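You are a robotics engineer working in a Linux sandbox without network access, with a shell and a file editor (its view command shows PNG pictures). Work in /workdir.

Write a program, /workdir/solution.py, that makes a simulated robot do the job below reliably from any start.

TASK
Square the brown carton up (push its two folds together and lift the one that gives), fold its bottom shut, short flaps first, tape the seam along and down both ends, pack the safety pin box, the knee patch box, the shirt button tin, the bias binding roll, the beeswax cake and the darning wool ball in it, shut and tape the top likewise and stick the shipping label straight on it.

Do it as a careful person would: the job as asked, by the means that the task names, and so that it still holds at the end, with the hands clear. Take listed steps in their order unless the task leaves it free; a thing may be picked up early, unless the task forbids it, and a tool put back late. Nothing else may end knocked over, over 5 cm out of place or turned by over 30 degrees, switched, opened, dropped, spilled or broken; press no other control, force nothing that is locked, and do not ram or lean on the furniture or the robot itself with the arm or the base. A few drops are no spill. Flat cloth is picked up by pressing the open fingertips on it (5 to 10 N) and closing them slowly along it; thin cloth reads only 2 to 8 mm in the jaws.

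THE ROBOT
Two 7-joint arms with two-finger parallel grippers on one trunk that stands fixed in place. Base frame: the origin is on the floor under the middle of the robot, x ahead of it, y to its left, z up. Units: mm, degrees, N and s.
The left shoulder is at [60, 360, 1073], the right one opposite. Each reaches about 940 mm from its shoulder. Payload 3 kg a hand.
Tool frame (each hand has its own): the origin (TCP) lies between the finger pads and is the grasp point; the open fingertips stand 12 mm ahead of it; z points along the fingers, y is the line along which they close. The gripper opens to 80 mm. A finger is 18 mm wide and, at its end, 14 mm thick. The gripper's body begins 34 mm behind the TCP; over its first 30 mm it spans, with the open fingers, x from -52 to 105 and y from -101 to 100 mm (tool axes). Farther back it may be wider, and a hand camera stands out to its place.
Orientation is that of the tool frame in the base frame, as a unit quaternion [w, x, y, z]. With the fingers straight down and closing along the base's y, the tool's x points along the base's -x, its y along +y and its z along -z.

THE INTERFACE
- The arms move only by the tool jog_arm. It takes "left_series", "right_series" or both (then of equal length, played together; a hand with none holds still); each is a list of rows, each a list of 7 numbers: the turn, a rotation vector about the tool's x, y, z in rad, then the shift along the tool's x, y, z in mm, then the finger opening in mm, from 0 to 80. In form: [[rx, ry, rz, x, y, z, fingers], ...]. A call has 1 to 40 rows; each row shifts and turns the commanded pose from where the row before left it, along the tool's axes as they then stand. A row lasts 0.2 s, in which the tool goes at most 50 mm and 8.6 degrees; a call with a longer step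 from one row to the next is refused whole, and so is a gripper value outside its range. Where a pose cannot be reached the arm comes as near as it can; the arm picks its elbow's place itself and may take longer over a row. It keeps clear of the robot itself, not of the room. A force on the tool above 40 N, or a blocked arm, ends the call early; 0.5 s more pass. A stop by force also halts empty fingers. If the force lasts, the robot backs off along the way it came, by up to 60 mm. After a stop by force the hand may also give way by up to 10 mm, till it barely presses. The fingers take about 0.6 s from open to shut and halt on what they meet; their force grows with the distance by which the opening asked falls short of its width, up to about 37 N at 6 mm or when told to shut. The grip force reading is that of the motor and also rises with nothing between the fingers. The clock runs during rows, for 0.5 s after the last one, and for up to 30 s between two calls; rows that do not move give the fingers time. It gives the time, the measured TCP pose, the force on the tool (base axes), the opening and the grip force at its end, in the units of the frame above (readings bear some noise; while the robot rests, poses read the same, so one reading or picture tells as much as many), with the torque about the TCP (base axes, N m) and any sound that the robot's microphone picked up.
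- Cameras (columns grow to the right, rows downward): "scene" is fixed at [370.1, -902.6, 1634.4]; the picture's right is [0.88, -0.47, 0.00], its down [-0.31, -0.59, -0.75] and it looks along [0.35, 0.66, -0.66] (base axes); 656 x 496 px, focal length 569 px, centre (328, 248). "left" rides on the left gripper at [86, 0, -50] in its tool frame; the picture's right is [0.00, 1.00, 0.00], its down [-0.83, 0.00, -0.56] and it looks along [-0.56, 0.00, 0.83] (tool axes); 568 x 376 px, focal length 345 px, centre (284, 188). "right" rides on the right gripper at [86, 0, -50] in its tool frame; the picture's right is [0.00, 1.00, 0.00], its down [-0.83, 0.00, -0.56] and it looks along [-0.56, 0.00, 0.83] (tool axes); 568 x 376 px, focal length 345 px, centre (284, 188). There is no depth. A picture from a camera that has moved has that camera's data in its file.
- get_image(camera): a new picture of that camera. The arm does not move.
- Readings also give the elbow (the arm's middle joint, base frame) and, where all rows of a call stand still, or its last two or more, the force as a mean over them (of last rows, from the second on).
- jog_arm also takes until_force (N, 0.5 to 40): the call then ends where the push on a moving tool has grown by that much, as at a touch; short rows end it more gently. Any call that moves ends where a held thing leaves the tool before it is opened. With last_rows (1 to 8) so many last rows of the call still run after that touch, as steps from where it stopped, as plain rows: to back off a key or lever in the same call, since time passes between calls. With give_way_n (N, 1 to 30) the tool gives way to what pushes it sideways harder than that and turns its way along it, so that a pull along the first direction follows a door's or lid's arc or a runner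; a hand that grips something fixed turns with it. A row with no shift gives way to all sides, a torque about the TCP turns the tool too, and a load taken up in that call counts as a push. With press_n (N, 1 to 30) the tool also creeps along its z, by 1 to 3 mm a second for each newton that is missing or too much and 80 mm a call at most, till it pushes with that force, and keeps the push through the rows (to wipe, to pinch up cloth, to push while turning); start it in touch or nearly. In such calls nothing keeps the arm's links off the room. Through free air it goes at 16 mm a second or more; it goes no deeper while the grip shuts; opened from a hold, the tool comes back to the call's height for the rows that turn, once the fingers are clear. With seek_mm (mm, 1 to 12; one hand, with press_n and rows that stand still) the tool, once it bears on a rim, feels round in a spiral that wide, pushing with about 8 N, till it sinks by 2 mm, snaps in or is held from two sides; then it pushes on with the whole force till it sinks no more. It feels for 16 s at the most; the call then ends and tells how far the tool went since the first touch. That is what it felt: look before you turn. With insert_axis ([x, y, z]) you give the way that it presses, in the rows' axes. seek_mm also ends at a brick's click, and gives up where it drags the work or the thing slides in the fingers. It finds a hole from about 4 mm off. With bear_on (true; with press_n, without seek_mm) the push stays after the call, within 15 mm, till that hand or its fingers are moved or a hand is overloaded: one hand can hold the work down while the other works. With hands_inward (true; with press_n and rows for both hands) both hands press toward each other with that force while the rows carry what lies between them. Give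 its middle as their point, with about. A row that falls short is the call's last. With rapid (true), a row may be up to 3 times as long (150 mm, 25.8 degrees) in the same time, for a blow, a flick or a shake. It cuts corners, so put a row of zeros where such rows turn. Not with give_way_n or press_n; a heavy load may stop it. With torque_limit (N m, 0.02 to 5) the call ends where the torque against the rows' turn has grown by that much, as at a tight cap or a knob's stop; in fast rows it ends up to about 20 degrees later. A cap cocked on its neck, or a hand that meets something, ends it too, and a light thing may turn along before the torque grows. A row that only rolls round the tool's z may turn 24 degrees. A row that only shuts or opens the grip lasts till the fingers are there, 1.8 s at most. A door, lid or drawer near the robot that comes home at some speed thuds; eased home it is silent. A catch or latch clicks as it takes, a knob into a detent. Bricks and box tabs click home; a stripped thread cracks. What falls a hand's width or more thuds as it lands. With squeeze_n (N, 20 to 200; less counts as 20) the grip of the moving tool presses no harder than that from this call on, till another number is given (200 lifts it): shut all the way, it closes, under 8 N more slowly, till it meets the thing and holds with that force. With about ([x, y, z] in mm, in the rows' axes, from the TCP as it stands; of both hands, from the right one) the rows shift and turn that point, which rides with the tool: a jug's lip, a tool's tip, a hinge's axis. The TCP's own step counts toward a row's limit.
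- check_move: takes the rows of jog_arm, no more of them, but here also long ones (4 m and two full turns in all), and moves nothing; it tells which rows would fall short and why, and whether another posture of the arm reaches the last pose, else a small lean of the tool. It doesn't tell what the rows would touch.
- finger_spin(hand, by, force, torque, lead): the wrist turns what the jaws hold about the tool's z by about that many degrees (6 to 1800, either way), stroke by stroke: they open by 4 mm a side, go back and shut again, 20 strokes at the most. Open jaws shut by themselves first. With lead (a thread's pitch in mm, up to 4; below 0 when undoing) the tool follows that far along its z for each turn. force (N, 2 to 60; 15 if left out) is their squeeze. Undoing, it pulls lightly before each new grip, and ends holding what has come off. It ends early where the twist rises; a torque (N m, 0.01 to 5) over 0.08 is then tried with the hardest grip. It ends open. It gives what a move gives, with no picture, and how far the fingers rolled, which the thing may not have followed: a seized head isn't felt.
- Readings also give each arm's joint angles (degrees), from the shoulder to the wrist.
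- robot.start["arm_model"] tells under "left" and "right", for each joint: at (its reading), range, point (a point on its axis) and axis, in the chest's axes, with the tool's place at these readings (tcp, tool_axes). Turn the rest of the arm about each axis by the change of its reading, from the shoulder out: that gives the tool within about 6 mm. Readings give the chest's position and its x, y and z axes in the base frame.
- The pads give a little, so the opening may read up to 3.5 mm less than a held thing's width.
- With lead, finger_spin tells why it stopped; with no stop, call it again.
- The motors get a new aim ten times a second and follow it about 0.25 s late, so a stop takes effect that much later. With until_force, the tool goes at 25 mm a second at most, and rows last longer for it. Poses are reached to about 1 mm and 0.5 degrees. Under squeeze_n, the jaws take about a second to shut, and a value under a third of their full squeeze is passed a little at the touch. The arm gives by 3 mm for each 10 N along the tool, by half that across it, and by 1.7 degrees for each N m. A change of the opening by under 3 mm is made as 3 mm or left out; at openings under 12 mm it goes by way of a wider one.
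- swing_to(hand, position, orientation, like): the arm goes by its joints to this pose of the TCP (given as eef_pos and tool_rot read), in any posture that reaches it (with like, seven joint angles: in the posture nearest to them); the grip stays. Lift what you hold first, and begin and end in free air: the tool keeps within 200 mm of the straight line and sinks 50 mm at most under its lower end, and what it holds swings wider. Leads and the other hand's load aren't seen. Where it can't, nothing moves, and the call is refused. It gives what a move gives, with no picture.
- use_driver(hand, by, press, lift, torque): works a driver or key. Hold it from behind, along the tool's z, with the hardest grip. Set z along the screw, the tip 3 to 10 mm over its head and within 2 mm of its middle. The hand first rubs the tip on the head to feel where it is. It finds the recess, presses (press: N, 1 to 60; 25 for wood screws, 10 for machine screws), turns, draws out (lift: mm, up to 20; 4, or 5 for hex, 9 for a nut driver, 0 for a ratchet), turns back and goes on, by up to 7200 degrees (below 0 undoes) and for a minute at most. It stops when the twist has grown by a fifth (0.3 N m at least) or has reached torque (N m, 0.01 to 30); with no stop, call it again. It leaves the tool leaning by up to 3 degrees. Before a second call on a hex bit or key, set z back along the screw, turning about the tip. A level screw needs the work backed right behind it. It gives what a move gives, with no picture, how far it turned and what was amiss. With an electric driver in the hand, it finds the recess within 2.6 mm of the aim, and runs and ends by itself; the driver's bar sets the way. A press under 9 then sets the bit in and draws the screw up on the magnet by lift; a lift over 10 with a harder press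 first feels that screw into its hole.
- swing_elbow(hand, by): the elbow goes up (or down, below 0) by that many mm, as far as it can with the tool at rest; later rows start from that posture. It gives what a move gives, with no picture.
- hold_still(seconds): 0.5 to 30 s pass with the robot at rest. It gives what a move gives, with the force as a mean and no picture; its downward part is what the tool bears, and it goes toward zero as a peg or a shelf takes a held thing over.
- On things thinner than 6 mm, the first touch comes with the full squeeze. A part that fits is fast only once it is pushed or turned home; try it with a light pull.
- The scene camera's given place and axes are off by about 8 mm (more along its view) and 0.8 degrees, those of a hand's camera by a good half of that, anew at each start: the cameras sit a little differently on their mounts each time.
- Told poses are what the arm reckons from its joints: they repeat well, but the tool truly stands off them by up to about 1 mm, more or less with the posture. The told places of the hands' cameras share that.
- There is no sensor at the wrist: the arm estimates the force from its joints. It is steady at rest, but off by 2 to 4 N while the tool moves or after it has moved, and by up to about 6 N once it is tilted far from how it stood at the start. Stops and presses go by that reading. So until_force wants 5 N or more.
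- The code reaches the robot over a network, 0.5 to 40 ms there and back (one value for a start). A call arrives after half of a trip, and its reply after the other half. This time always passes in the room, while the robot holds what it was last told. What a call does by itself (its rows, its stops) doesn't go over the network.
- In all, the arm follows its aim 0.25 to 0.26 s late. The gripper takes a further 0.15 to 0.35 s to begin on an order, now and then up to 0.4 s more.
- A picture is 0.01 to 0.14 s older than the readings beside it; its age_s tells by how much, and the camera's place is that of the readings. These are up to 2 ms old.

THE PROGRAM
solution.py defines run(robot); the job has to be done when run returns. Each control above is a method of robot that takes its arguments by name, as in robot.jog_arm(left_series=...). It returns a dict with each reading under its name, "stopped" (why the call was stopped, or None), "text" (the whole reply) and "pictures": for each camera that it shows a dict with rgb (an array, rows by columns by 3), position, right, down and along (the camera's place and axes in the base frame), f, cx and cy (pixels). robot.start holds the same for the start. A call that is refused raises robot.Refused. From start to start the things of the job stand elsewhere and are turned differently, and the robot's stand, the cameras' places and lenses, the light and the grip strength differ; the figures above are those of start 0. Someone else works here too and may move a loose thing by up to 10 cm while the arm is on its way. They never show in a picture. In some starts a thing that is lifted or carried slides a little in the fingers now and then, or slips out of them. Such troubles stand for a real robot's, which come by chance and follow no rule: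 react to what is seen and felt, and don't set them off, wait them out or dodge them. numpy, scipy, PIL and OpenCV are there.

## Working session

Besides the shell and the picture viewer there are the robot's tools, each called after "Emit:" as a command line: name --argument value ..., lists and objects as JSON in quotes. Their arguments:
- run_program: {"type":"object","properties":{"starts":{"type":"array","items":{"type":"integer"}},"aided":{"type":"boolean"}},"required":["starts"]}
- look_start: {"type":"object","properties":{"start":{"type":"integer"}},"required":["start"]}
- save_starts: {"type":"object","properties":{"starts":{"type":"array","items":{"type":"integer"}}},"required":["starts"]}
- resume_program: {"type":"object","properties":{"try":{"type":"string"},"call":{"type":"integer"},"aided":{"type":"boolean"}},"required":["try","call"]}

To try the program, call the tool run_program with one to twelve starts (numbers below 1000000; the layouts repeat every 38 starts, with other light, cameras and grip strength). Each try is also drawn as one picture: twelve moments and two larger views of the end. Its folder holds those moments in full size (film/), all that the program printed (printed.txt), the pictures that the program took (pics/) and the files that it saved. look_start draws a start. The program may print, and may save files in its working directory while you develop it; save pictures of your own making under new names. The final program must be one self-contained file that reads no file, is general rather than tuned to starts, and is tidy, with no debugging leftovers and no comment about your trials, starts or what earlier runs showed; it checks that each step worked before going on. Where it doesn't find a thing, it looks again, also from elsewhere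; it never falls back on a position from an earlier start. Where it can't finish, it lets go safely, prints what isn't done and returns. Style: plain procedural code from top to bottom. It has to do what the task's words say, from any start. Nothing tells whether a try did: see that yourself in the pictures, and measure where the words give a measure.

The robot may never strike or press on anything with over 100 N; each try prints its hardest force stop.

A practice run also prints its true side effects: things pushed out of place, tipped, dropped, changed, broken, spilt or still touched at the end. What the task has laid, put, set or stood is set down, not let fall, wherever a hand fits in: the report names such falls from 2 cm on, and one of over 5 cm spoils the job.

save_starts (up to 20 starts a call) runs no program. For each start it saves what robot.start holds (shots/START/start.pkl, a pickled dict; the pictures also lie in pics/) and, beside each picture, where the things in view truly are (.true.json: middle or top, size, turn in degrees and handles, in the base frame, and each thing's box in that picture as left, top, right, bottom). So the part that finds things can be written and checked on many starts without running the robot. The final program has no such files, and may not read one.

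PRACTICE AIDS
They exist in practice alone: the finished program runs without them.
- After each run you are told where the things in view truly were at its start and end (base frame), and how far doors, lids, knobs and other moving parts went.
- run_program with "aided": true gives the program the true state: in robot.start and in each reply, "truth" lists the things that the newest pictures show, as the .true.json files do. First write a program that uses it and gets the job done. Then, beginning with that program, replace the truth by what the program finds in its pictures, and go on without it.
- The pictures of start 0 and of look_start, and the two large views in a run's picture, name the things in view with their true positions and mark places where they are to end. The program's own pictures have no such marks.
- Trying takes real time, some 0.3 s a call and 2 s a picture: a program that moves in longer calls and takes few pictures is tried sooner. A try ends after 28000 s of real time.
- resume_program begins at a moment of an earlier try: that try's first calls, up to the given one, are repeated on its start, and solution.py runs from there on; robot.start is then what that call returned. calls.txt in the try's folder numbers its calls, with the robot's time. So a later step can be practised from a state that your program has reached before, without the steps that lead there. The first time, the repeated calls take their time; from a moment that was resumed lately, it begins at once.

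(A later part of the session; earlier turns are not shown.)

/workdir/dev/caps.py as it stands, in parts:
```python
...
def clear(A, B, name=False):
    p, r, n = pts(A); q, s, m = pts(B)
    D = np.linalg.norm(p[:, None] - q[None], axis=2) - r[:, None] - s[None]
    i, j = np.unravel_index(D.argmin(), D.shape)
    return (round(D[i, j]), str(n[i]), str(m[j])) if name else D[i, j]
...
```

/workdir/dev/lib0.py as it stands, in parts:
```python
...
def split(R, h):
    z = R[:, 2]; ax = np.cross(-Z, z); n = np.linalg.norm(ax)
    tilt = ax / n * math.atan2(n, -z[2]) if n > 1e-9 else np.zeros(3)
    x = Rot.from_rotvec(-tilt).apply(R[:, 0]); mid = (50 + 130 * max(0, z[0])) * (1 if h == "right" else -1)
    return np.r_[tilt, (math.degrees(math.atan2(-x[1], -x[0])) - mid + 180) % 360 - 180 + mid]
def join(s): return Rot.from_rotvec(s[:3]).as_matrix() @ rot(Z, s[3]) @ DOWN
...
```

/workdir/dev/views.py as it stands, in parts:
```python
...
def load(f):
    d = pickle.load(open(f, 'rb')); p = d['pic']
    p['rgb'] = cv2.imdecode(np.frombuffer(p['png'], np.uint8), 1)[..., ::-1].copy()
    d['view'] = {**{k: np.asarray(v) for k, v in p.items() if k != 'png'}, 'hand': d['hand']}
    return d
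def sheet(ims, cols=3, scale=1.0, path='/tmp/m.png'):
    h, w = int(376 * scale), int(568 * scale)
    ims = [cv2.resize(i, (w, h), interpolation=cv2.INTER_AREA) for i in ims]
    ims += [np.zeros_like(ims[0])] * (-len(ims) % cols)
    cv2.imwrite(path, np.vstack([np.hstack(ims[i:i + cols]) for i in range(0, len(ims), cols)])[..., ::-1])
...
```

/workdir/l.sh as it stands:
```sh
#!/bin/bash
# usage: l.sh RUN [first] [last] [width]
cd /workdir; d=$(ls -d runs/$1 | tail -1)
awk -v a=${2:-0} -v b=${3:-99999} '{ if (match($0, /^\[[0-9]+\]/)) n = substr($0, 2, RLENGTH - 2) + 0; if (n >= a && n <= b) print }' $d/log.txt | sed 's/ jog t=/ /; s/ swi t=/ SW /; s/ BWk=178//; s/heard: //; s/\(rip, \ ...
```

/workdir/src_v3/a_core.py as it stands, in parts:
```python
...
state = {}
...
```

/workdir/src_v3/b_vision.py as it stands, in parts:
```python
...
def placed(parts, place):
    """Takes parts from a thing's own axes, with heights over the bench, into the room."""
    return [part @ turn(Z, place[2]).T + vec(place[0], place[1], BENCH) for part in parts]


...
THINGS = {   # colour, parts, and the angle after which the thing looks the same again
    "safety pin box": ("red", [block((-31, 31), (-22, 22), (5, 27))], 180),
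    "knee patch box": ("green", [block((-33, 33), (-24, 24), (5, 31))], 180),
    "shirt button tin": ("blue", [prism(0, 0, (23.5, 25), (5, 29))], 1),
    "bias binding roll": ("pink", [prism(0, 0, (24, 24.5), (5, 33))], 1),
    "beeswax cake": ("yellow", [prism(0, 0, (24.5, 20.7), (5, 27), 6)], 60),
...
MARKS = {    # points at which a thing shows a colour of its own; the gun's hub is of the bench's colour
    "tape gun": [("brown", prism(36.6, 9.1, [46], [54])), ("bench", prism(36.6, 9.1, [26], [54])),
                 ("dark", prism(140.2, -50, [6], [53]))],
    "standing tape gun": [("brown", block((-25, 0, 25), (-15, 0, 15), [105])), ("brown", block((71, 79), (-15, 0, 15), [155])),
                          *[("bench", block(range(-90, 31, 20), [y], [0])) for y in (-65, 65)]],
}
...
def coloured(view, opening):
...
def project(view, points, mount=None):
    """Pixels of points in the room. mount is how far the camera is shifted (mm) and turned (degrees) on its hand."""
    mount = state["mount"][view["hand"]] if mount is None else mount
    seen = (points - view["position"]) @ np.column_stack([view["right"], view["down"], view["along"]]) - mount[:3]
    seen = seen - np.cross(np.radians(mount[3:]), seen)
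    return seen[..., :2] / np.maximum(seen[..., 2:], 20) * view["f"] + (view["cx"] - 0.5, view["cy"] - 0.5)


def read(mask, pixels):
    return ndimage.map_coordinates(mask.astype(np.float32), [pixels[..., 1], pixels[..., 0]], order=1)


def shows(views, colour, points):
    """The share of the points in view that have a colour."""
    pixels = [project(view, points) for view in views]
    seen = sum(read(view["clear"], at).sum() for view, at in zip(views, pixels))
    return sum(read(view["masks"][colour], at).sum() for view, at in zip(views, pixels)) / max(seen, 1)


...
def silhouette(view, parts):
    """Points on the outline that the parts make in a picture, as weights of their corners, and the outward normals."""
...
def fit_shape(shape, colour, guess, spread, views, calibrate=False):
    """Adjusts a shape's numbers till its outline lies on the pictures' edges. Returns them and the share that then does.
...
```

```bash
cd /workdir; cat dev/dry.py; cat dev/plan2.py; cat dev/st2.py; cat dev/layouts.py | head -30
```

```text
import sys, glob, pickle, time; sys.path.insert(0, '/workdir/dev')
import kin, caps as CP, layouts as LY
exec("".join(open('/workdir/src/' + f).read() for f in ('a_core.py', 'b_vision.py', 'c_find.py', 'd_job.py')).replace('if abs(missing) < 1 + stiffness / 4:', 'if True:').replace('offset = -10 * along', 'offset = 0 * along'))
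import os; exec(os.environ.get('SET', ''))
np.set_printoptions(precision=0, suppress=True, linewidth=200)
def grid(xs, ys, zs): return block(np.linspace(*xs), np.linspace(*ys), np.linspace(*zs))
HANDPTS = np.vstack([grid((-18, 18, 2), (-101, 101, 9), (-107, -34, 3)), grid((-52, -27, 2), (-20, 20, 2), (-80, -44, 2)), block([72], (-13, 13), (-49, -81)), block([105], (-13, 13), (-62, -81))])
GUNPTS = np.vstack([GUN_ROLL[::2], GUN_ROLLER[::2], GUN_HANDLE]); GUNPTS = np.column_stack([-45 - GUNPTS[:, 0], GUNPTS[:, 1] + 18, 43.5 - GUNPTS[:, 2]])
def layout(s):
    T = LY.things(s)
    for f in glob.glob(f'/workdir/runs/*_start*/step1.pkl'):
        if int(f.split('_start')[1].split('/')[0]) % 38 == s and os.path.exists(f.replace('step1', 'step0')): T.update(pickle.load(open(f, 'rb'))[3])
    if 'order tray' not in T:
        P = np.array([T[i]['centre'][:2] for i in ITEMS]); u = np.linalg.svd(P - P.mean(0))[2][0]
        T['order tray'] = dict(centre=[*P.mean(0), 887], yaw=yaw_of(u), size=[300, 200, 14])
    lb = T.get('shipping label') or dict(centre=[655, -575, 955], yaw=-90); T['shipping label'] = lb
    if 'teal tape gun' not in T: T['teal tape gun'] = dict(centre=[lb['centre'][0] + 65, lb['centre'][1] + 150, 909], yaw=0)
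    if 'brown carton' not in T: g = T['teal tape gun']['centre']; T['brown carton'] = dict(centre=[g[0] - 40, g[1] + 355, 885], yaw=-90)
    if 'label feeder' not in T: T['label feeder'] = dict(centre=[*spot((*lb['centre'][:2], lb['yaw'] + 90), 26, 0, 0)[:2], 917.5], yaw=lb['yaw'], size=[120, 118, 75])
    return T
class Fake:
    Refused = RuntimeError
    def __init__(self, s, T):
        self.start = pickle.load(open('/workdir/shots/0/start.pkl', 'rb')); self.s = s; self.T = T; self.log = {}
        self.q = {h: np.array(self.start[h + '_joint angles']) for h in HANDS}; self.cmd = {h: kin.fk(h, self.q[h])[:2] for h in HANDS}; self.g = {h: 80 for h in HANDS}
        self.obs = {n: (vec(*t['centre'][:2], t['yaw']), np.array(t['size'][:2]) / 2, t['centre'][2] + t['size'][2] / 2) for n, t in T.items() if 'size' in t and 'carton' not in n and 'gun' not in n and n != 'shipping label'}
        g = T['teal tape gun']; g = vec(*g['centre'][:2], g['yaw'])
        for n, (x, y, hx, hy, top) in {'gun roll': (36.6, 9, 54, 54, 938), 'gun handle': (-94, -18, 60, 11, 927), 'gun nose': (115, -25, 38, 38, 935)}.items(): self.obs[n] = (vec(*spot(g, x, y, 0)[:2], g[2]), vec(hx, hy), top)
    def who(self):
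        f = sys._getframe(1); w = []
        while f:
            if f.f_code.co_filename == '<string>' and f.f_code.co_name not in ('move', 'swing', 'swing_straight', 'press', 'fingers', 'park', 'both', 'need', 'set_elbow', '<listcomp>'): w.append(f"{f.f_code.co_name}:{f.f_lineno - OFF}")
            f = f.f_back
        w = w or ['top']
        return w[0] + '@' + w[-1].split(':')[0][:8]
    def note(self, kind, v, extra=''):
        k = (self.w, kind)
        if k not in self.log or v < self.log[k][0]: self.log[k] = (v, extra)
    def judge(self, moving, carton=False):
        gun = "gun's home" in state
        C = {h: CP.caps(h, self.q[h], gun and h == 'right') for h in HANDS}
        d, a, b = CP.clear(C['left'], C['right'], True); self.note('arms', d + 5, a + '/' + b)
        for h in moving:
            r = kin.M[h]['range']; sl = np.minimum(self.q[h] - r[:, 0], r[:, 1] - self.q[h]); self.note('slack ' + h[0], sl.min() * 2, f'j{sl.argmin() + 1} {self.q[h]}')
            p, R = self.cmd[h]; P, rad, nm = CP.pts({k: v for k, v in C[h].items() if k not in ('body', 'cam', 'fing', 'handle', 'roll')})
            H = np.vstack([HANDPTS] + ([GUNPTS] if gun and h == 'right' and R[2, 2] > -.95 else [])); P = np.vstack([P, p + H @ R.T]); rad = np.r_[rad, np.zeros(len(H))]; nm = np.r_[nm, ['hand'] * len(HANDPTS), ['gun'] * (len(H) - len(HANDPTS))]
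            z = np.where(P[:, 0] + rad > state.get('edge', 0), P[:, 2] - rad - BENCH, 999); self.note('obs ' + h[0], z.min(), 'bench/' + nm[z.argmin()])
            P = np.vstack([P, p + block([0], (-50, 50), [12]) @ R.T]) if carton else P; rad = np.r_[rad, np.zeros(len(P) - len(rad))]; nm = np.r_[nm, ['tip'] * (len(P) - len(nm))]
            for n, (pl, half, top) in {**self.obs, **(state.get('cbox', {}) if carton else {})}.items():
                if 'gun' in n and (gun or 'gun' in self.w) or n == state.get('item') or n in state.get('gone', ()): continue
                L = (P[:, :2] - pl[:2]) @ np.array(sides(pl))[:, :2].T
                hd = np.linalg.norm(L, axis=1) - half[0] if n == 'gun roll' or half[0] == half[1] else np.linalg.norm(np.maximum(np.abs(L) - half, 0), axis=1) + np.minimum((np.abs(L) - half).max(1), 0)
                vz = P[:, 2] - top; dd = np.where((hd > 0) & (vz > 0), np.hypot(hd, vz), np.maximum(hd, vz)) - rad; self.note('obs ' + h[0], dd.min(), n + '/' + nm[dd.argmin()])
    def reply(self):
        r = {'stopped': None, 'text': ''}
        for h in HANDS:
            x, y, z, w = Rotation.from_matrix(self.cmd[h][1]).as_quat()
            r.update({h + '_eef_pos': self.cmd[h][0], h + '_tool_rot': [w, x, y, z], h + '_ft_force': [0, 0, 14 + (h == 'left')], h + '_finger_gap': self.g[h], h + '_joint angles': self.q[h]})
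        return r
    def jog_arm(self, **kw):
        self.w = self.who(); hs = [h for h in HANDS if h + '_series' in kw]; n = len(kw[hs[0] + '_series'])
        for i in range(n):
            for h in hs:
                row = kw[h + '_series'][i]; p, R = self.cmd[h]; self.cmd[h] = p + R @ row[3:6], R @ Rotation.from_rotvec(row[:3]).as_matrix(); self.g[h] = row[6]
                self.q[h], e, a = kin.ik(h, *self.cmd[h], self.q[h], 25, 1.0); self.note('REACH ' + h[0], 20 - 10 * max(e, a), str(self.q[h]))
            if i % 3 == 0 or i == n - 1: self.judge(hs)
        if VERB and any(v in self.w for v in VERB): print('  ', self.w, *[f"{h[0]} {self.cmd[h][0]} q{self.q[h]} e{arm_shape(h, self.q[h], self.cmd[h])[2]:.0f}" for h in hs])
        return self.reply()
    def swing_to(self, hand, position, orientation, like):
        self.w = self.who(); w, x, y, z = orientation; self.cmd[hand] = np.array(position), Rotation.from_quat([x, y, z, w]).as_matrix()
        q0 = self.q[hand]; q1, e, a = kin.ik(hand, *self.cmd[hand], like); goal = self.cmd[hand]; w0 = self.w; self.w = 'SW ' + w0
        for k in np.linspace(0, 1, 9)[1:-1]:
            self.q[hand] = q0 + (q1 - q0) * k; self.cmd[hand] = kin.fk(hand, self.q[hand])[:2]; self.judge([hand], True)
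        self.q[hand] = q1; self.cmd[hand] = goal; self.w = w0; self.note('REACH ' + hand[0], 20 - 10 * max(e, a), str(self.q[hand])); self.judge([hand])
        if VERB and any(v in self.w for v in VERB): print('  ', self.w, 'swing', hand[0], self.cmd[hand][0], self.q[hand], round(arm_shape(hand, self.q[hand], self.cmd[hand])[2]))
        return self.reply()
OFF = sum(len(open('/workdir/src/' + f).readlines()) for f in ('a_core.py', 'b_vision.py', 'c_find.py'))
def need(c, why, kind=None):
    if not c and 'posture' in why: r = state['robot']; r.w = r.who(); print('NO POSTURE', r.s, r.w); raise Trouble(why)
def heard(s): return True
def photo(h): return {'masks': {'pale': 0}}
def still_there(*a): return True
def find_carton(form, views):
    guess = state['box']; state['shear'] = {'flat': 2, 'lying': 32, 'sleeve': 32}.get(form, 90)
    C = carton_parts(form, state['shear'], state['flaps'] if form == 'open' else [88 * (form in ('shut', 'bottom up'))] * 4).reshape(-1, 3); lo, hi = C.min(0), C.max(0)
    state['cbox'] = {'CARTON': (vec(*spot(guess, *(lo + hi)[:2] / 2, 0)[:2], guess[2]), (hi - lo)[:2] / 2, BENCH + hi[2])}
    return True
def project(*a): return None
def read(*a): return 1
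def shows(*a): return 1
def fit_shape(shape, colour, guess, *a): return guess, 1
def has_moved(name, hand):
    if name in ITEMS: state['gone'] = state.get('gone', ()) + (name,)
    return False
def find_flat(near): return near
def fit_carton(place, form, views): return place, 2, 0, 1
_gap = gap
def gap(h): return {'take_gun': 22, 'take_item': 45}.get(sys._getframe(1).f_code.co_name, 3)
def survey():
    T = state['robot'].T
    for n, m in (('tray', 'order tray'), ('tape gun', 'teal tape gun'), ('label', 'shipping label'), *[(i, i) for i in ITEMS]): state[n] = vec(*T[m]['centre'][:2], T[m]['yaw'] + 90 * (n == 'label'))
    c = T['brown carton']; c = vec(*c['centre'][:2], c['yaw']); g = T['teal tape gun']['centre'][0]
    state['edge'] = EDGE.get(state['robot'].s, min(585, round((T['shipping label']['centre'][0] - 99 - 35) / 50) * 50 + 35))
    for h in HANDS: park(h)
    return vec(*spot(c, 75, 0, 0)[:2], c[2] + 90)
EDGE = pickle.load(open('/workdir/dev/edges.pkl', 'rb')) if glob.glob('/workdir/dev/edges.pkl') else {}
def one(s):
    T = layout(s)
    if any(n not in T for n in ('teal tape gun', 'order tray', 'brown carton', 'shipping label', *ITEMS)): print('skip', s); return s, {}
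    r = Fake(s, T); begin(r)
    try: [step(False) for _, step in STEPS]
    except Trouble as t: print('TROUBLE', s, t, r.w)
    w = working_place(); print(s, state['edge'], w, packing_place(w), end=';  '); return s, r.log
if __name__ == '__main__':
    from multiprocessing import Pool
    starts = eval(sys.argv[1]); limit = float(sys.argv[2]); VERB = sys.argv[3:]; out = {}
    for s, lg in Pool(2).map(one, starts):
        for k, (v, extra) in lg.items(): out.setdefault(k, []).append((v, s, extra))
    for k, L in out.items():
        bad = sorted(x for x in L if x[0] < limit)
        if bad and not ('feeder' in bad[0][2] and bad[0][0] > 2): print(f"{k[0]:26s}{k[1]:9s} {bad[0][0]:5.0f} {bad[0][2]}  {len(bad)}: {[b[1] for b in bad[:5]]}")
import sys; sys.path.insert(0,'/workdir/dev')
import dry
from dry import *
W = np.full((2*520, 3*620, 3), 255, np.uint8)
for k, s in enumerate(eval(sys.argv[1])):
    T = layout(s); r = Fake(s, T); begin(r)
    for n, m in (('tray', 'order tray'), ('tape gun', 'teal tape gun'), ('label', 'shipping label'), *[(i, i) for i in ITEMS]): state[n] = vec(*T[m]['centre'][:2], T[m]['yaw'] + 90 * (n == 'label'))
    state['edge'] = EDGE.get(s, 585); ox, oy = k % 3 * 620, k // 3 * 520
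    px = lambda P: np.array([[ox + 280 - p[1] / 2, oy + 500 - (p[0] - 50) / 2] for p in P]).astype(np.int32)
    for n, t in T.items():
        if 'size' in t and 'centre' in t and 'carton' not in n and 'gun' not in n and -650 < t['centre'][1] < 560 and t['centre'][0] < 1050: cv2.polylines(W, [px(LY.rect(t['centre'], t['size'], t['yaw']))], True, (0, 0, 255) if n in ITEMS else (120, 120, 120), 1)
    for p in px(obstacles()[0]): cv2.circle(W, tuple(p), 1, (128, 128, 0), -1)
    c = T['brown carton']; c = vec(*c['centre'][:2], c['yaw']); cv2.polylines(W, [px(LY.rect(spot(c, 75, 0, 0), (370, 242), c[2]))], True, (200, 200, 230), 1)
    w = working_place(); p = packing_place(w)
    cv2.polylines(W, [px(LY.rect(w, (154, 227), w[2]))], True, (30, 80, 160), 2); cv2.polylines(W, [px(LY.rect(p, (154, 227), p[2]))], True, (0, 160, 0), 2)
    cv2.polylines(W, [px([(state['edge'], 560), (state['edge'], -650)])], False, (0, 0, 0), 1)
    for y in (360, -360): cv2.circle(W, tuple(px([(60, y)])[0]), 4, (0, 0, 0), -1)
    cv2.putText(W, f"{s} e{state['edge']} w{w} p{p}", (ox + 10, oy + 400), 0, .6, (0, 0, 0))
    print(s, state['tray'], state['tape gun'], state['label'], c)
cv2.imwrite('/tmp/m.png', W)
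import sys; sys.path.insert(0,'/workdir/dev')
import dry
from dry import *
r = Fake(0, layout(0)); begin(r); park('right')
def rooms(flat, shear=36, box=vec(600,-10,5)):
    across = sides(flat)[0]
    flap = spot(flat, -109, 75 - 75 * cos(shear), BENCH + 5 + 150 * sin(shear))
    end = spot(box, 154 * sin(shear) - 66, -75 * cos(shear), BENCH + 231)
    way = [(flap - across * 50 + Z * 150, flap_grip(flat, 50)), (flap - across * 45 + Z * 20, flap_grip(flat, 32), 60), (flap + Z * 3, flap_grip(flat, 32)),
           (flap + Z * 60 + across * 10, flap_grip(flat, 45)), (flap + Z * 150 + across * 50, flap_grip(flat, 70)),
           (end + Z * 70, flap_grip(box, 95)), (end + Z * 20, flap_grip(box, 95))]
    out = []
    for e in (0, -25, -50, -75):
        best = None
        for q in postures('right', way[0], e):
            a = q.copy(); low, high = state["model"]['right']["range"].T; room = 25; j = 0
            for goal in row_steps({'right': way}, 25, 6, {'right': way[0]})['right']:
                for _ in range(2):
                    miss, slope, swung = arm_shape('right', a, goal); a = a - slope.T @ np.linalg.solve(slope @ slope.T + 0.02 * np.eye(6), miss)
                sl = np.minimum(a - low, high - a)
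                if sl.min() < room: room, j = sl.min(), sl.argmin() + 1
            if best is None or room > best[0]: best = (room, j, swung, q)
        out.append("      -      " if best is None else f"{best[0]:4.0f} j{best[1]} e{best[2]:4.0f} ")
    return "|".join(out)
for x in (560, 600, 640, 680):
    for y in (-60, -160):
        for yaw in (-20, 0, 15, 30): print(x, y, yaw, rooms(vec(x, y, yaw)))
import json, glob, numpy as np, math
def things(s):
    T = {}
    for f in sorted(glob.glob(f'/workdir/shots/{s}/pics/*.true.json')):
        for t in json.load(open(f))['things']: T.setdefault(t['name'], t)
    return T
def rect(c, size, yaw):
    u = np.array([math.cos(math.radians(yaw)), math.sin(math.radians(yaw))]); w = np.array([-u[1], u[0]])
    return np.array([np.array(c[:2]) + u*a*size[0]/2 + w*b*size[1]/2 for a, b in ((-1,-1),(1,-1),(1,1),(-1,1))])
ITEMS = ["safety pin box", "knee patch box", "shirt button tin", "bias binding roll", "beeswax cake", "darning wool ball"]
if __name__ == '__main__':
    import cv2
    W = np.full((5*250, 8*200, 3), 255, np.uint8)
    for s in range(38):
        T = things(s); ox, oy = s % 8 * 200, s // 8 * 250
        px = lambda P: np.array([[ox + 100 - (p[1]+50)/7, oy + 200 - (p[0]-300)/7*1.0] for p in P]).astype(np.int32)
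        c = T.get('brown carton')
        if c:
            u = np.array([math.cos(math.radians(c['yaw'])), math.sin(math.radians(c['yaw']))])
            cv2.polylines(W, [px(rect(np.array(c['centre'][:2]) + 75*u, (370, 242), c['yaw']))], True, (30, 80, 160), 1)
        for n, col in (('teal tape gun', (128,128,0)), ('order tray', (0,120,255)), ('shipping label', (0,0,0))) + tuple((i, (0,0,255)) for i in ITEMS):
            if n in T: cv2.polylines(W, [px(rect(T[n]['centre'], T[n]['size'], T[n]['yaw']))], True, col, 1)
        for y in (360, -360): cv2.circle(W, tuple(px([(60, y)])[0]), 3, (0,0,0), -1)
        cv2.circle(W, tuple(px([(660, 0)])[0]), 2, (255,0,0), -1)
        cv2.putText(W, str(s), (ox+5, oy+100), 0, 0.5, (0,0,0))
        g = T.get('teal tape gun'); lb = T.get('shipping label')
        its = np.array([T[i]['centre'] for i in ITEMS if i in T])
        print(s, c and (c['centre'][:2], c['yaw']), 'gun', g and (g['centre'][:2], g['yaw']), 'label', lb and (lb['centre'][:2], lb['yaw']), 'items', len(its), its[:, :2].min(0), its[:, :2].max(0))
    cv2.imwrite('/tmp/m.png', W[60:])
```

```bash
cd /workdir; ./l.sh 092_start46 | grep -n -i -E "find|TROUBLE|====" | head -50; ./l.sh 092_start72 | tail -25
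```

```text
1:==== 0 finding the things call 0 cpu 0 0
32:   find tape gun [ 729. -338.    7.] true None
33:   find label [ 669.1 -505.     0.7] true None
34:   find tray [784.6 366.9 -30.6] true None
35:   find safety pin box [682.1 374.1 -26.7] true None
36:   find knee patch box [761.7 326.4 -34.4] true None
37:   find shirt button tin [841.4 280.4  -0. ] true None
38:   find bias binding roll [729.4 453.3   0. ] true None
39:   find beeswax cake [809.2 406.1 -27.8] true None
40:   find darning wool ball [888.9 359.5   0. ] true None
41:==== 1 squaring the carton up call 28 cpu 9 [699.5  -4.9  35.8]
52:   find flat carton [657.3 -28.   24.9] true None
73:==== 2 standing it on end call 55 cpu 13 [669.9 -52.9  24.5]
83:==== 3 folding the bottom call 64 cpu 15 [618.  -10.    4.8]
114:==== 4 taping the bottom call 93 cpu 16 [623.5  -8.9   4.6]
122:   find tape gun None true None
125:   find tape gun [ 730.  -337.8    7.2] true None
128:   find tape gun None true None
131:   find tape gun [ 729.4 -338.2    7.4] true None
134:   find tape gun None true None
137:   find tape gun [ 729.4 -338.     7.2] true None
140:   find tape gun None true None
143:   find tape gun [ 729.5 -338.     7.1] true None
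146:   find tape gun None true None
149:   find tape gun [ 730.2 -337.8    6.9] true None
152:   find tape gun None true None
155:   find tape gun [ 729.6 -337.8    7.3] true None
156:TROUBLE the fingers did not get the tape gun ['do:1486', 'tape_bottom:1412', 'tape_seam:1221']
[40] slide_flat:788 82 |r 637,-272,929.4 F=-1.5,-1.4,1.6 g=79.9
[41] slide_flat:789 84 |r 637,-272,905.2 F=-2.3,0.2,1.6 g=79.9
[42] slide_flat:791 85 |r 637,-272,904.3 F=-6.7,-4.4,20.0 g=79.9
[43] slide_flat:792 91 |r 685,-192,903.9 F=-1.7,1.9,15.0 g=79.9
[44] slide_flat:793 93 |r 684,-195,1069.1 F=-0.6,-1.6,0.8 g=79.9
[45] look_down:568 SW 99 |r 733,-195,1270.4 F=-2.4,-0.1,0.5 g=79.9 q=10,6,5,94,-12,48,-159
[46] look_down:569 photo right
[47] look_down:568 SW 101 |r 573,-195,1270.5 F=-2.8,-0.4,0.6 g=79.9 q=19,-21,1,124,-15,46,-153
[48] look_down:569 photo right
   find flat carton [ 766.  -230.2  -69.7] true None
   fit flat [ 766.  -230.2  -69.7] -> [ 767.6 -229.   -70.1] shear 1.6 share 0.92 [-2.  0.  3.  2.]
[49] slide_flat:787 SW 107 |r 768,-229,1068.6 F=0.4,-0.3,1.0 g=79.9 q=12,33,-3,72,2,75,55
[50] slide_flat:788 109 |r 768,-229,929.2 F=1.1,-1.1,1.0 g=79.9
[51] slide_flat:789 110 |r 768,-228,905.4 F=1.0,-1.0,1.2 g=79.9
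[52] slide_flat:791 111 |r 768,-228,905.2 F=-5.0,-2.4,16.2 g=79.9
[53] slide_flat:792 117 |r 685,-195,905.3 F=-2.5,-1.6,17.9 g=79.9
[54] slide_flat:793 120 |r 684,-195,1068.6 F=-0.3,-0.8,0.0 g=79.9
[55] look_down:568 SW 124 |r 733,-195,1271.1 F=-3.0,0.3,1.5 g=79.9 q=9,6,6,94,-12,48,-159
[56] look_down:569 photo right
[57] look_down:568 SW 125 |r 573,-195,1270.4 F=-1.9,0.9,-1.1 g=79.9 q=21,-21,0,123,-16,47,-152
[58] look_down:569 photo right
   find flat carton [ 641.7 -276.4  -74.4] true None
   fit flat [ 641.7 -276.4  105.6] -> [ 643.  -276.7  105.8] shear 1.6 share 0.90 [-0.  1.  1.  0.]
[59] square_up:839 SW 129 |r 843,-221,1063.2 F=-0.7,-1.2,0.4 g=79.9 q=10,51,0,44,0,80,-186
TROUBLE no posture reaches a pose ['do:1486', 'open_sleeve:1399', 'square_up:840', 'swing:299', 'swing_straight:285']
```

```bash
cd /workdir; cat > dev/vt.py <<'E'
import sys, glob, pickle; sys.path.insert(0,'/workdir/dev')
from views import load, sheet
exec("".join(open('/workdir/src/' + f).read() for f in ('a_core.py', 'b_vision.py', 'c_find.py', 'd_job.py')))
np.set_printoptions(precision=2, suppress=True, linewidth=200)
def getv(run, n):
    d = load(glob.glob(f'/workdir/runs/{run}*/views/{n:03d}.pkl')[0]); return coloured(d['view'], d['reading'][d['hand'] + '_finger_gap']), d
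def setstate(run, step):
    state.clear(); state.update(pickle.load(open(glob.glob(f'/workdir/runs/{run}*/step{step}.pkl')[0], 'rb'))[1])
def draw(view, parts, col=(255,0,255)):
    im = view['rgb'].copy()
    for p in silhouette(view, parts)[2]: cv2.circle(im, (int(p[0]), int(p[1])), 1, col, -1)
    return im
E
cat > /tmp/t.py <<'E'
import sys; sys.path.insert(0,'/workdir/dev')
from vt import *
import vt
setstate('092_start46', 4)
fs = sorted(glob.glob('/workdir/runs/092_start46/views/*.pkl')); print([f[-7:-4] for f in fs])
ims=[]
for f in fs[-16:-13]:
    v, d = getv('092_start46', int(f[-7:-4])); print(d['who'])
    g = state['tape gun']; parts = THINGS['tape gun'][1]
    pl, sh = fit_shape(lambda x: placed(parts, x), 'brown or black', g, (10,10,8), [v]); print(pl, sh, [shows([v], m, *placed([p], pl)) for m, p in MARKS['tape gun']])
    ims += [draw(v, placed(parts, pl)), np.dstack([v['masks']['dark']*255, v['masks']['brown']*255, v['masks']['bench']*255]).astype(np.uint8)]
sheet(ims, 2, 1)
E
python3 /tmp/t.py
```

```text
['002', '004', '007', '009', '011', '013', '016', '018', '020', '023', '025', '027', '036', '038', '041', '042', '054', '055', '067', '068', '095', '097', '099', '101', '103', '105', '107', '109', '111', '113', '115', '117', '119', '121', '122', '123', '124']Traceback (most recent call last):
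  File "/tmp/t.py", line 8, in <module>
    v, d = getv('092_start46', int(f[-7:-4])); print(d['who'])
           ~~~~^^^^^^^^^^^^^^^^^^^^^^^^^^^^^^
  File "/workdir/dev/vt.py", line 6, in getv
    d = load(glob.glob(f'/workdir/runs/{run}*/views/{n:03d}.pkl')[0]); return coloured(d['view'], d['reading'][d['hand'] + '_finger_gap']), d
                                                                                                  ~~~~~~~~~~~~^^^^^^^^^^^^^^^^^^^^^^^^^^^
KeyError: 'right_finger_gap'
```

View /tmp/m.png

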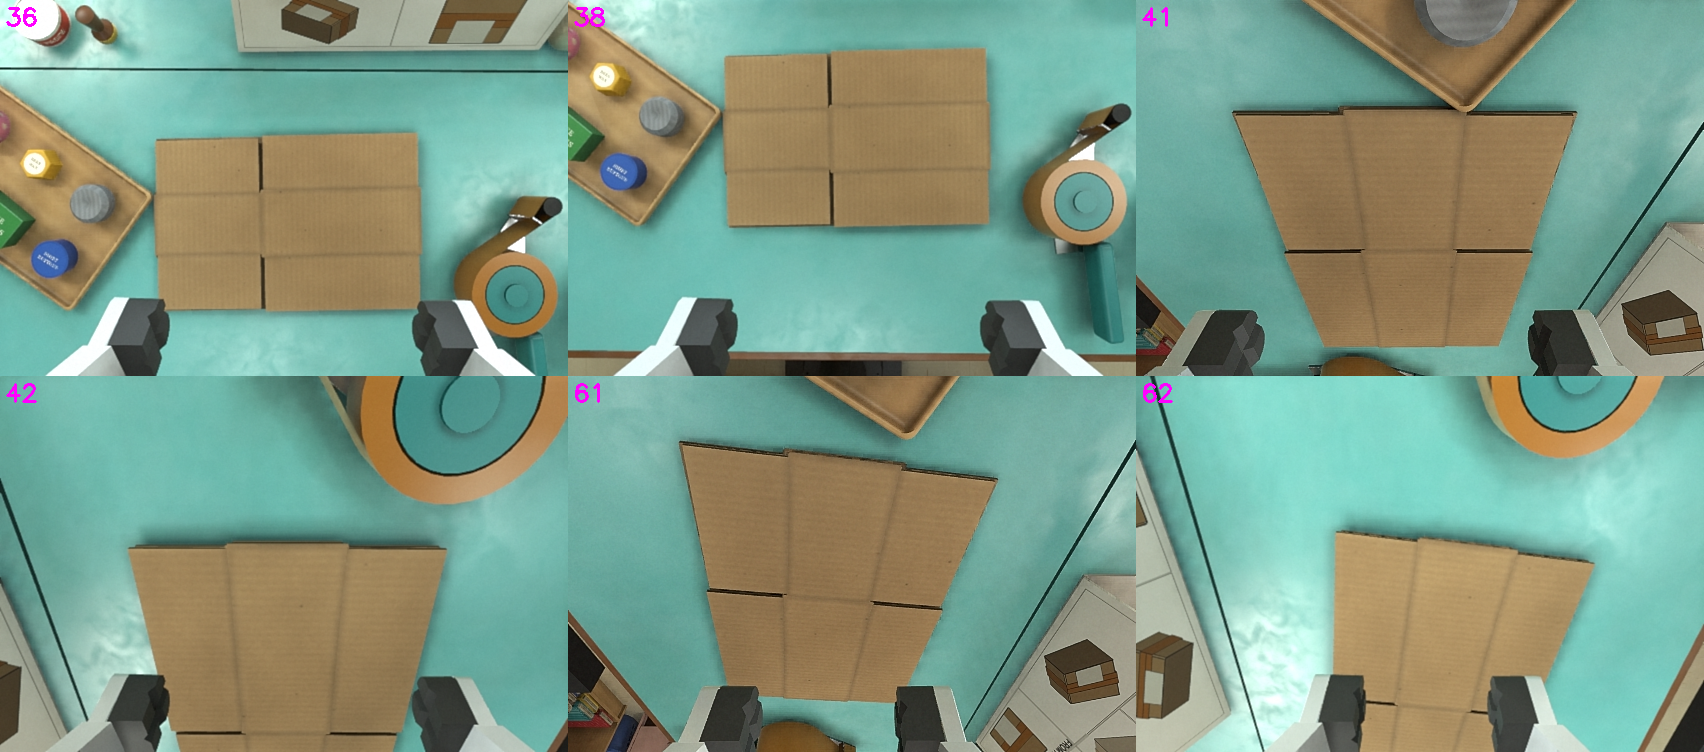

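```bash
cd /workdir; sed -i "s/d\['reading'\]\[d\['hand'\] + '_finger_gap'\])/d['reading'].get(d['hand'] + '_finger_gap', opening))/; s/def getv(run, n):/def getv(run, n, opening=80):/" dev/vt.py; python3 /tmp/t.py
```

```text
['002', '004', '007', '009', '011', '013', '016', '018', '020', '023', '025', '027', '036', '038', '041', '042', '054', '055', '067', '068', '095', '097', '099', '101', '103', '105', '107', '109', '111', '113', '115', '117', '119', '121', '122', '123', '124']
['views_of_carton:697', '<genexpr>:704', 'look_at_carton:704', 'tape_seam:1219']
[ 727.59 -337.45    6.55] 1.0 [np.float32(1.0), np.float32(1.0), np.float32(0.0)]
['has_moved:583', 'take_gun:1097', 'tape_seam:1221', 'tape_bottom:1412']
[ 728.83 -337.25    6.36] 0.7941176470588235 [np.float32(1.0), np.float32(1.0), np.float32(0.0033832034)]
['look_down:569', 'search:575', 'has_moved:586', 'take_gun:1097']
[ 729.87 -337.76    7.07] 0.7272727272727273 [np.float32(1.0), np.float32(1.0), np.float32(1.0)]
```

View /tmp/m.png

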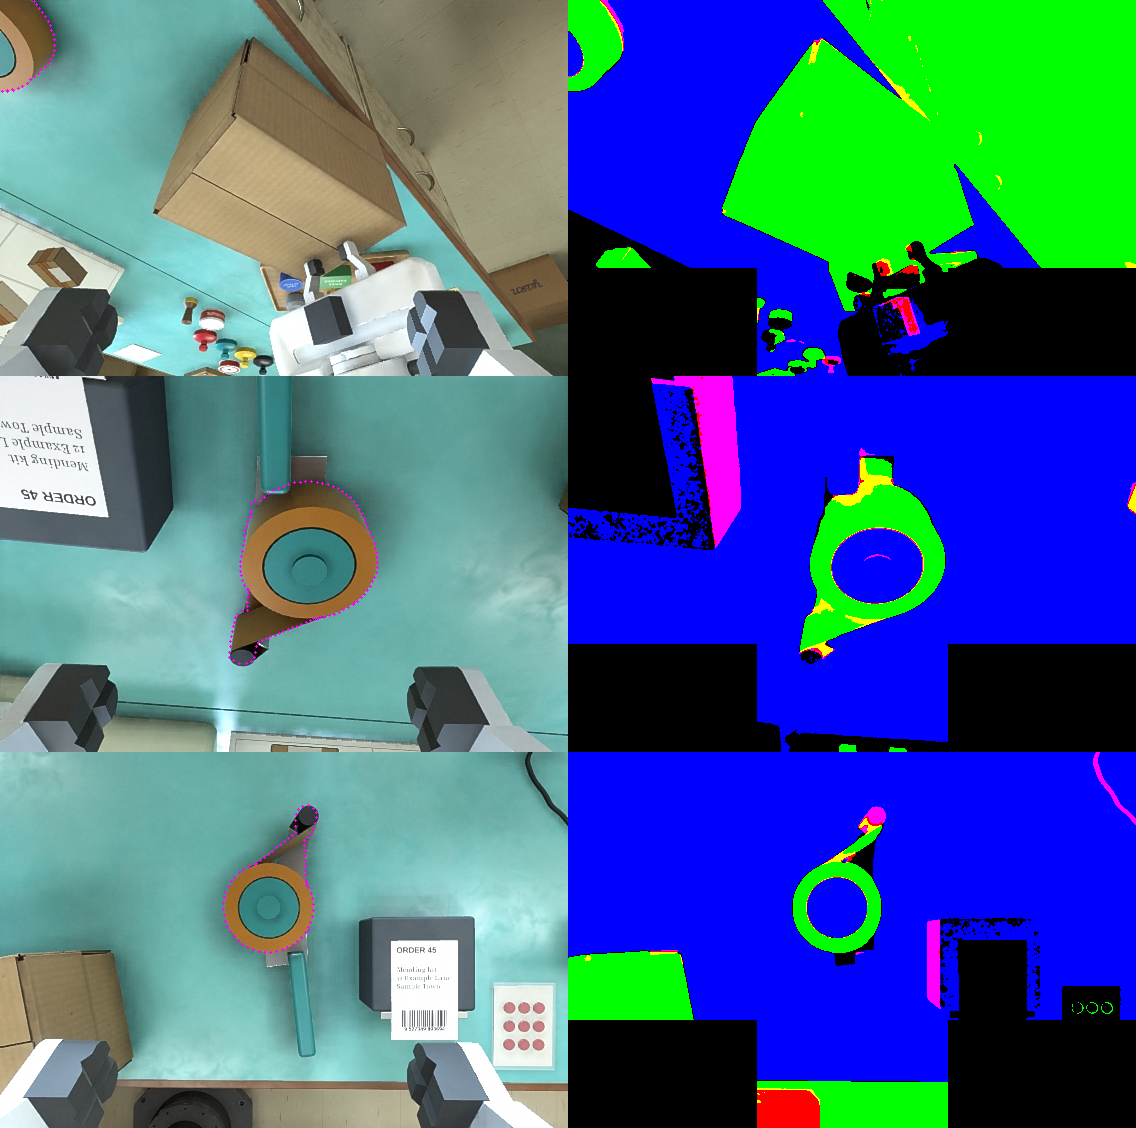

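```bash
cd /workdir; cat > /tmp/t.py <<'E'
import sys; sys.path.insert(0,'/workdir/dev')
from vt import *
import os
for run in sorted(glob.glob('/workdir/runs/09[0-2]_*'))+sorted(glob.glob('/workdir/runs/08[5-9]_*')):
    name = os.path.basename(run)
    if not os.path.exists(run + '/step1.pkl'): continue
    setstate(name, 1); out = []
    for f in sorted(glob.glob(run + '/views/*.pkl')):
        d = pickle.load(open(f, 'rb'))
        if not (d['who'][0].startswith('has_moved') and 'take_gun' in d['who'][1]): continue
        v, d = getv(name, d['n']); g = state['tape gun']; parts = THINGS['tape gun'][1]
        pl, sh = fit_shape(lambda x: placed(parts, x), 'brown or black', g, (10,10,8), [v])
        sm = cv2.GaussianBlur(v["rgb"].astype(np.float32) / 255, (0, 0), 0.7); hue, st, li = cv2.split(cv2.cvtColor(sm, cv2.COLOR_RGB2HSV)); li /= np.median(li[v['masks']['bench']])
        px = project(v, placed([MARKS['tape gun'][2][1]], pl)[0]); out.append(f"sh {sh:.2f} d {np.abs(pl-g).max():.0f} light {np.median(read(li, px)):.2f} st {np.median(read(st, px)):.2f}")
    print(name, out[:3])
E
python3 /tmp/t.py
```

```text
091_start27 ['sh 0.88 d 0 light 0.32 st 0.03', 'sh 0.60 d 47 light 0.68 st 0.42']
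092_start42 ['sh 0.89 d 1 light 0.34 st 0.04', 'sh 0.89 d 1 light 0.34 st 0.04']
092_start45 ['sh 0.78 d 1 light 0.41 st 0.13', 'sh 0.79 d 1 light 0.42 st 0.14']
092_start46 ['sh 0.79 d 1 light 0.51 st 0.19', 'sh 0.77 d 1 light 0.50 st 0.20', 'sh 0.79 d 0 light 0.50 st 0.19']
092_start48 ['sh 0.80 d 2 light 0.34 st 0.07', 'sh 0.77 d 8 light 0.33 st 0.08']
092_start50 ['sh 0.84 d 0 light 0.29 st 0.05', 'sh 0.84 d 1 light 0.29 st 0.04']
092_start51 ['sh 0.84 d 26 light 0.40 st 0.06', 'sh 0.79 d 26 light 0.40 st 0.06', 'sh 0.77 d 27 light 0.39 st 0.06']
092_start52 ['sh 0.83 d 1 light 0.34 st 0.05', 'sh 0.83 d 8 light 0.33 st 0.04']
092_start53 ['sh 0.84 d 1 light 0.33 st 0.04', 'sh 0.86 d 1 light 0.32 st 0.05']
092_start55 ['sh 0.85 d 1 light 0.35 st 0.04', 'sh 0.84 d 4 light 0.35 st 0.05']
092_start56 []
092_start72 []
092_start75 []
085_start24 []
088_start0 ['sh 0.82 d 1 light 0.34 st 0.08', 'sh 0.83 d 1 light 0.34 st 0.08']
088_start12 []
088_start16 ['sh 0.89 d 1 light 0.32 st 0.05', 'sh 0.90 d 1 light 0.31 st 0.05']
088_start17 ['sh 0.89 d 1 light 0.31 st 0.06']
088_start20 ['sh 0.83 d 1 light 0.28 st 0.03', 'sh 0.86 d 3 light 0.28 st 0.03']
088_start24 ['sh 0.87 d 1 light 0.35 st 0.04', 'sh 0.89 d 1 light 0.33 st 0.04']
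088_start27 ['sh 0.89 d 0 light 0.31 st 0.03', 'sh 0.00 d 0 light 0.00 st 0.00', 'sh 0.11 d 8 light 0.00 st 0.00']
088_start3 ['sh 0.00 d 0 light 0.76 st 0.44', 'sh 0.00 d 0 light 0.00 st 0.00']
088_start31 ['sh 0.86 d 2 light 0.39 st 0.04', 'sh 0.84 d 3 light 0.39 st 0.03']
088_start33 ['sh 0.84 d 1 light 0.30 st 0.07', 'sh 0.82 d 2 light 0.28 st 0.06']
088_start6 ['sh 0.79 d 1 light 0.40 st 0.09', 'sh 0.77 d 1 light 0.39 st 0.09']
088_start9 ['sh 0.90 d 2 light 0.37 st 0.05', 'sh 0.89 d 2 light 0.36 st 0.05']
```

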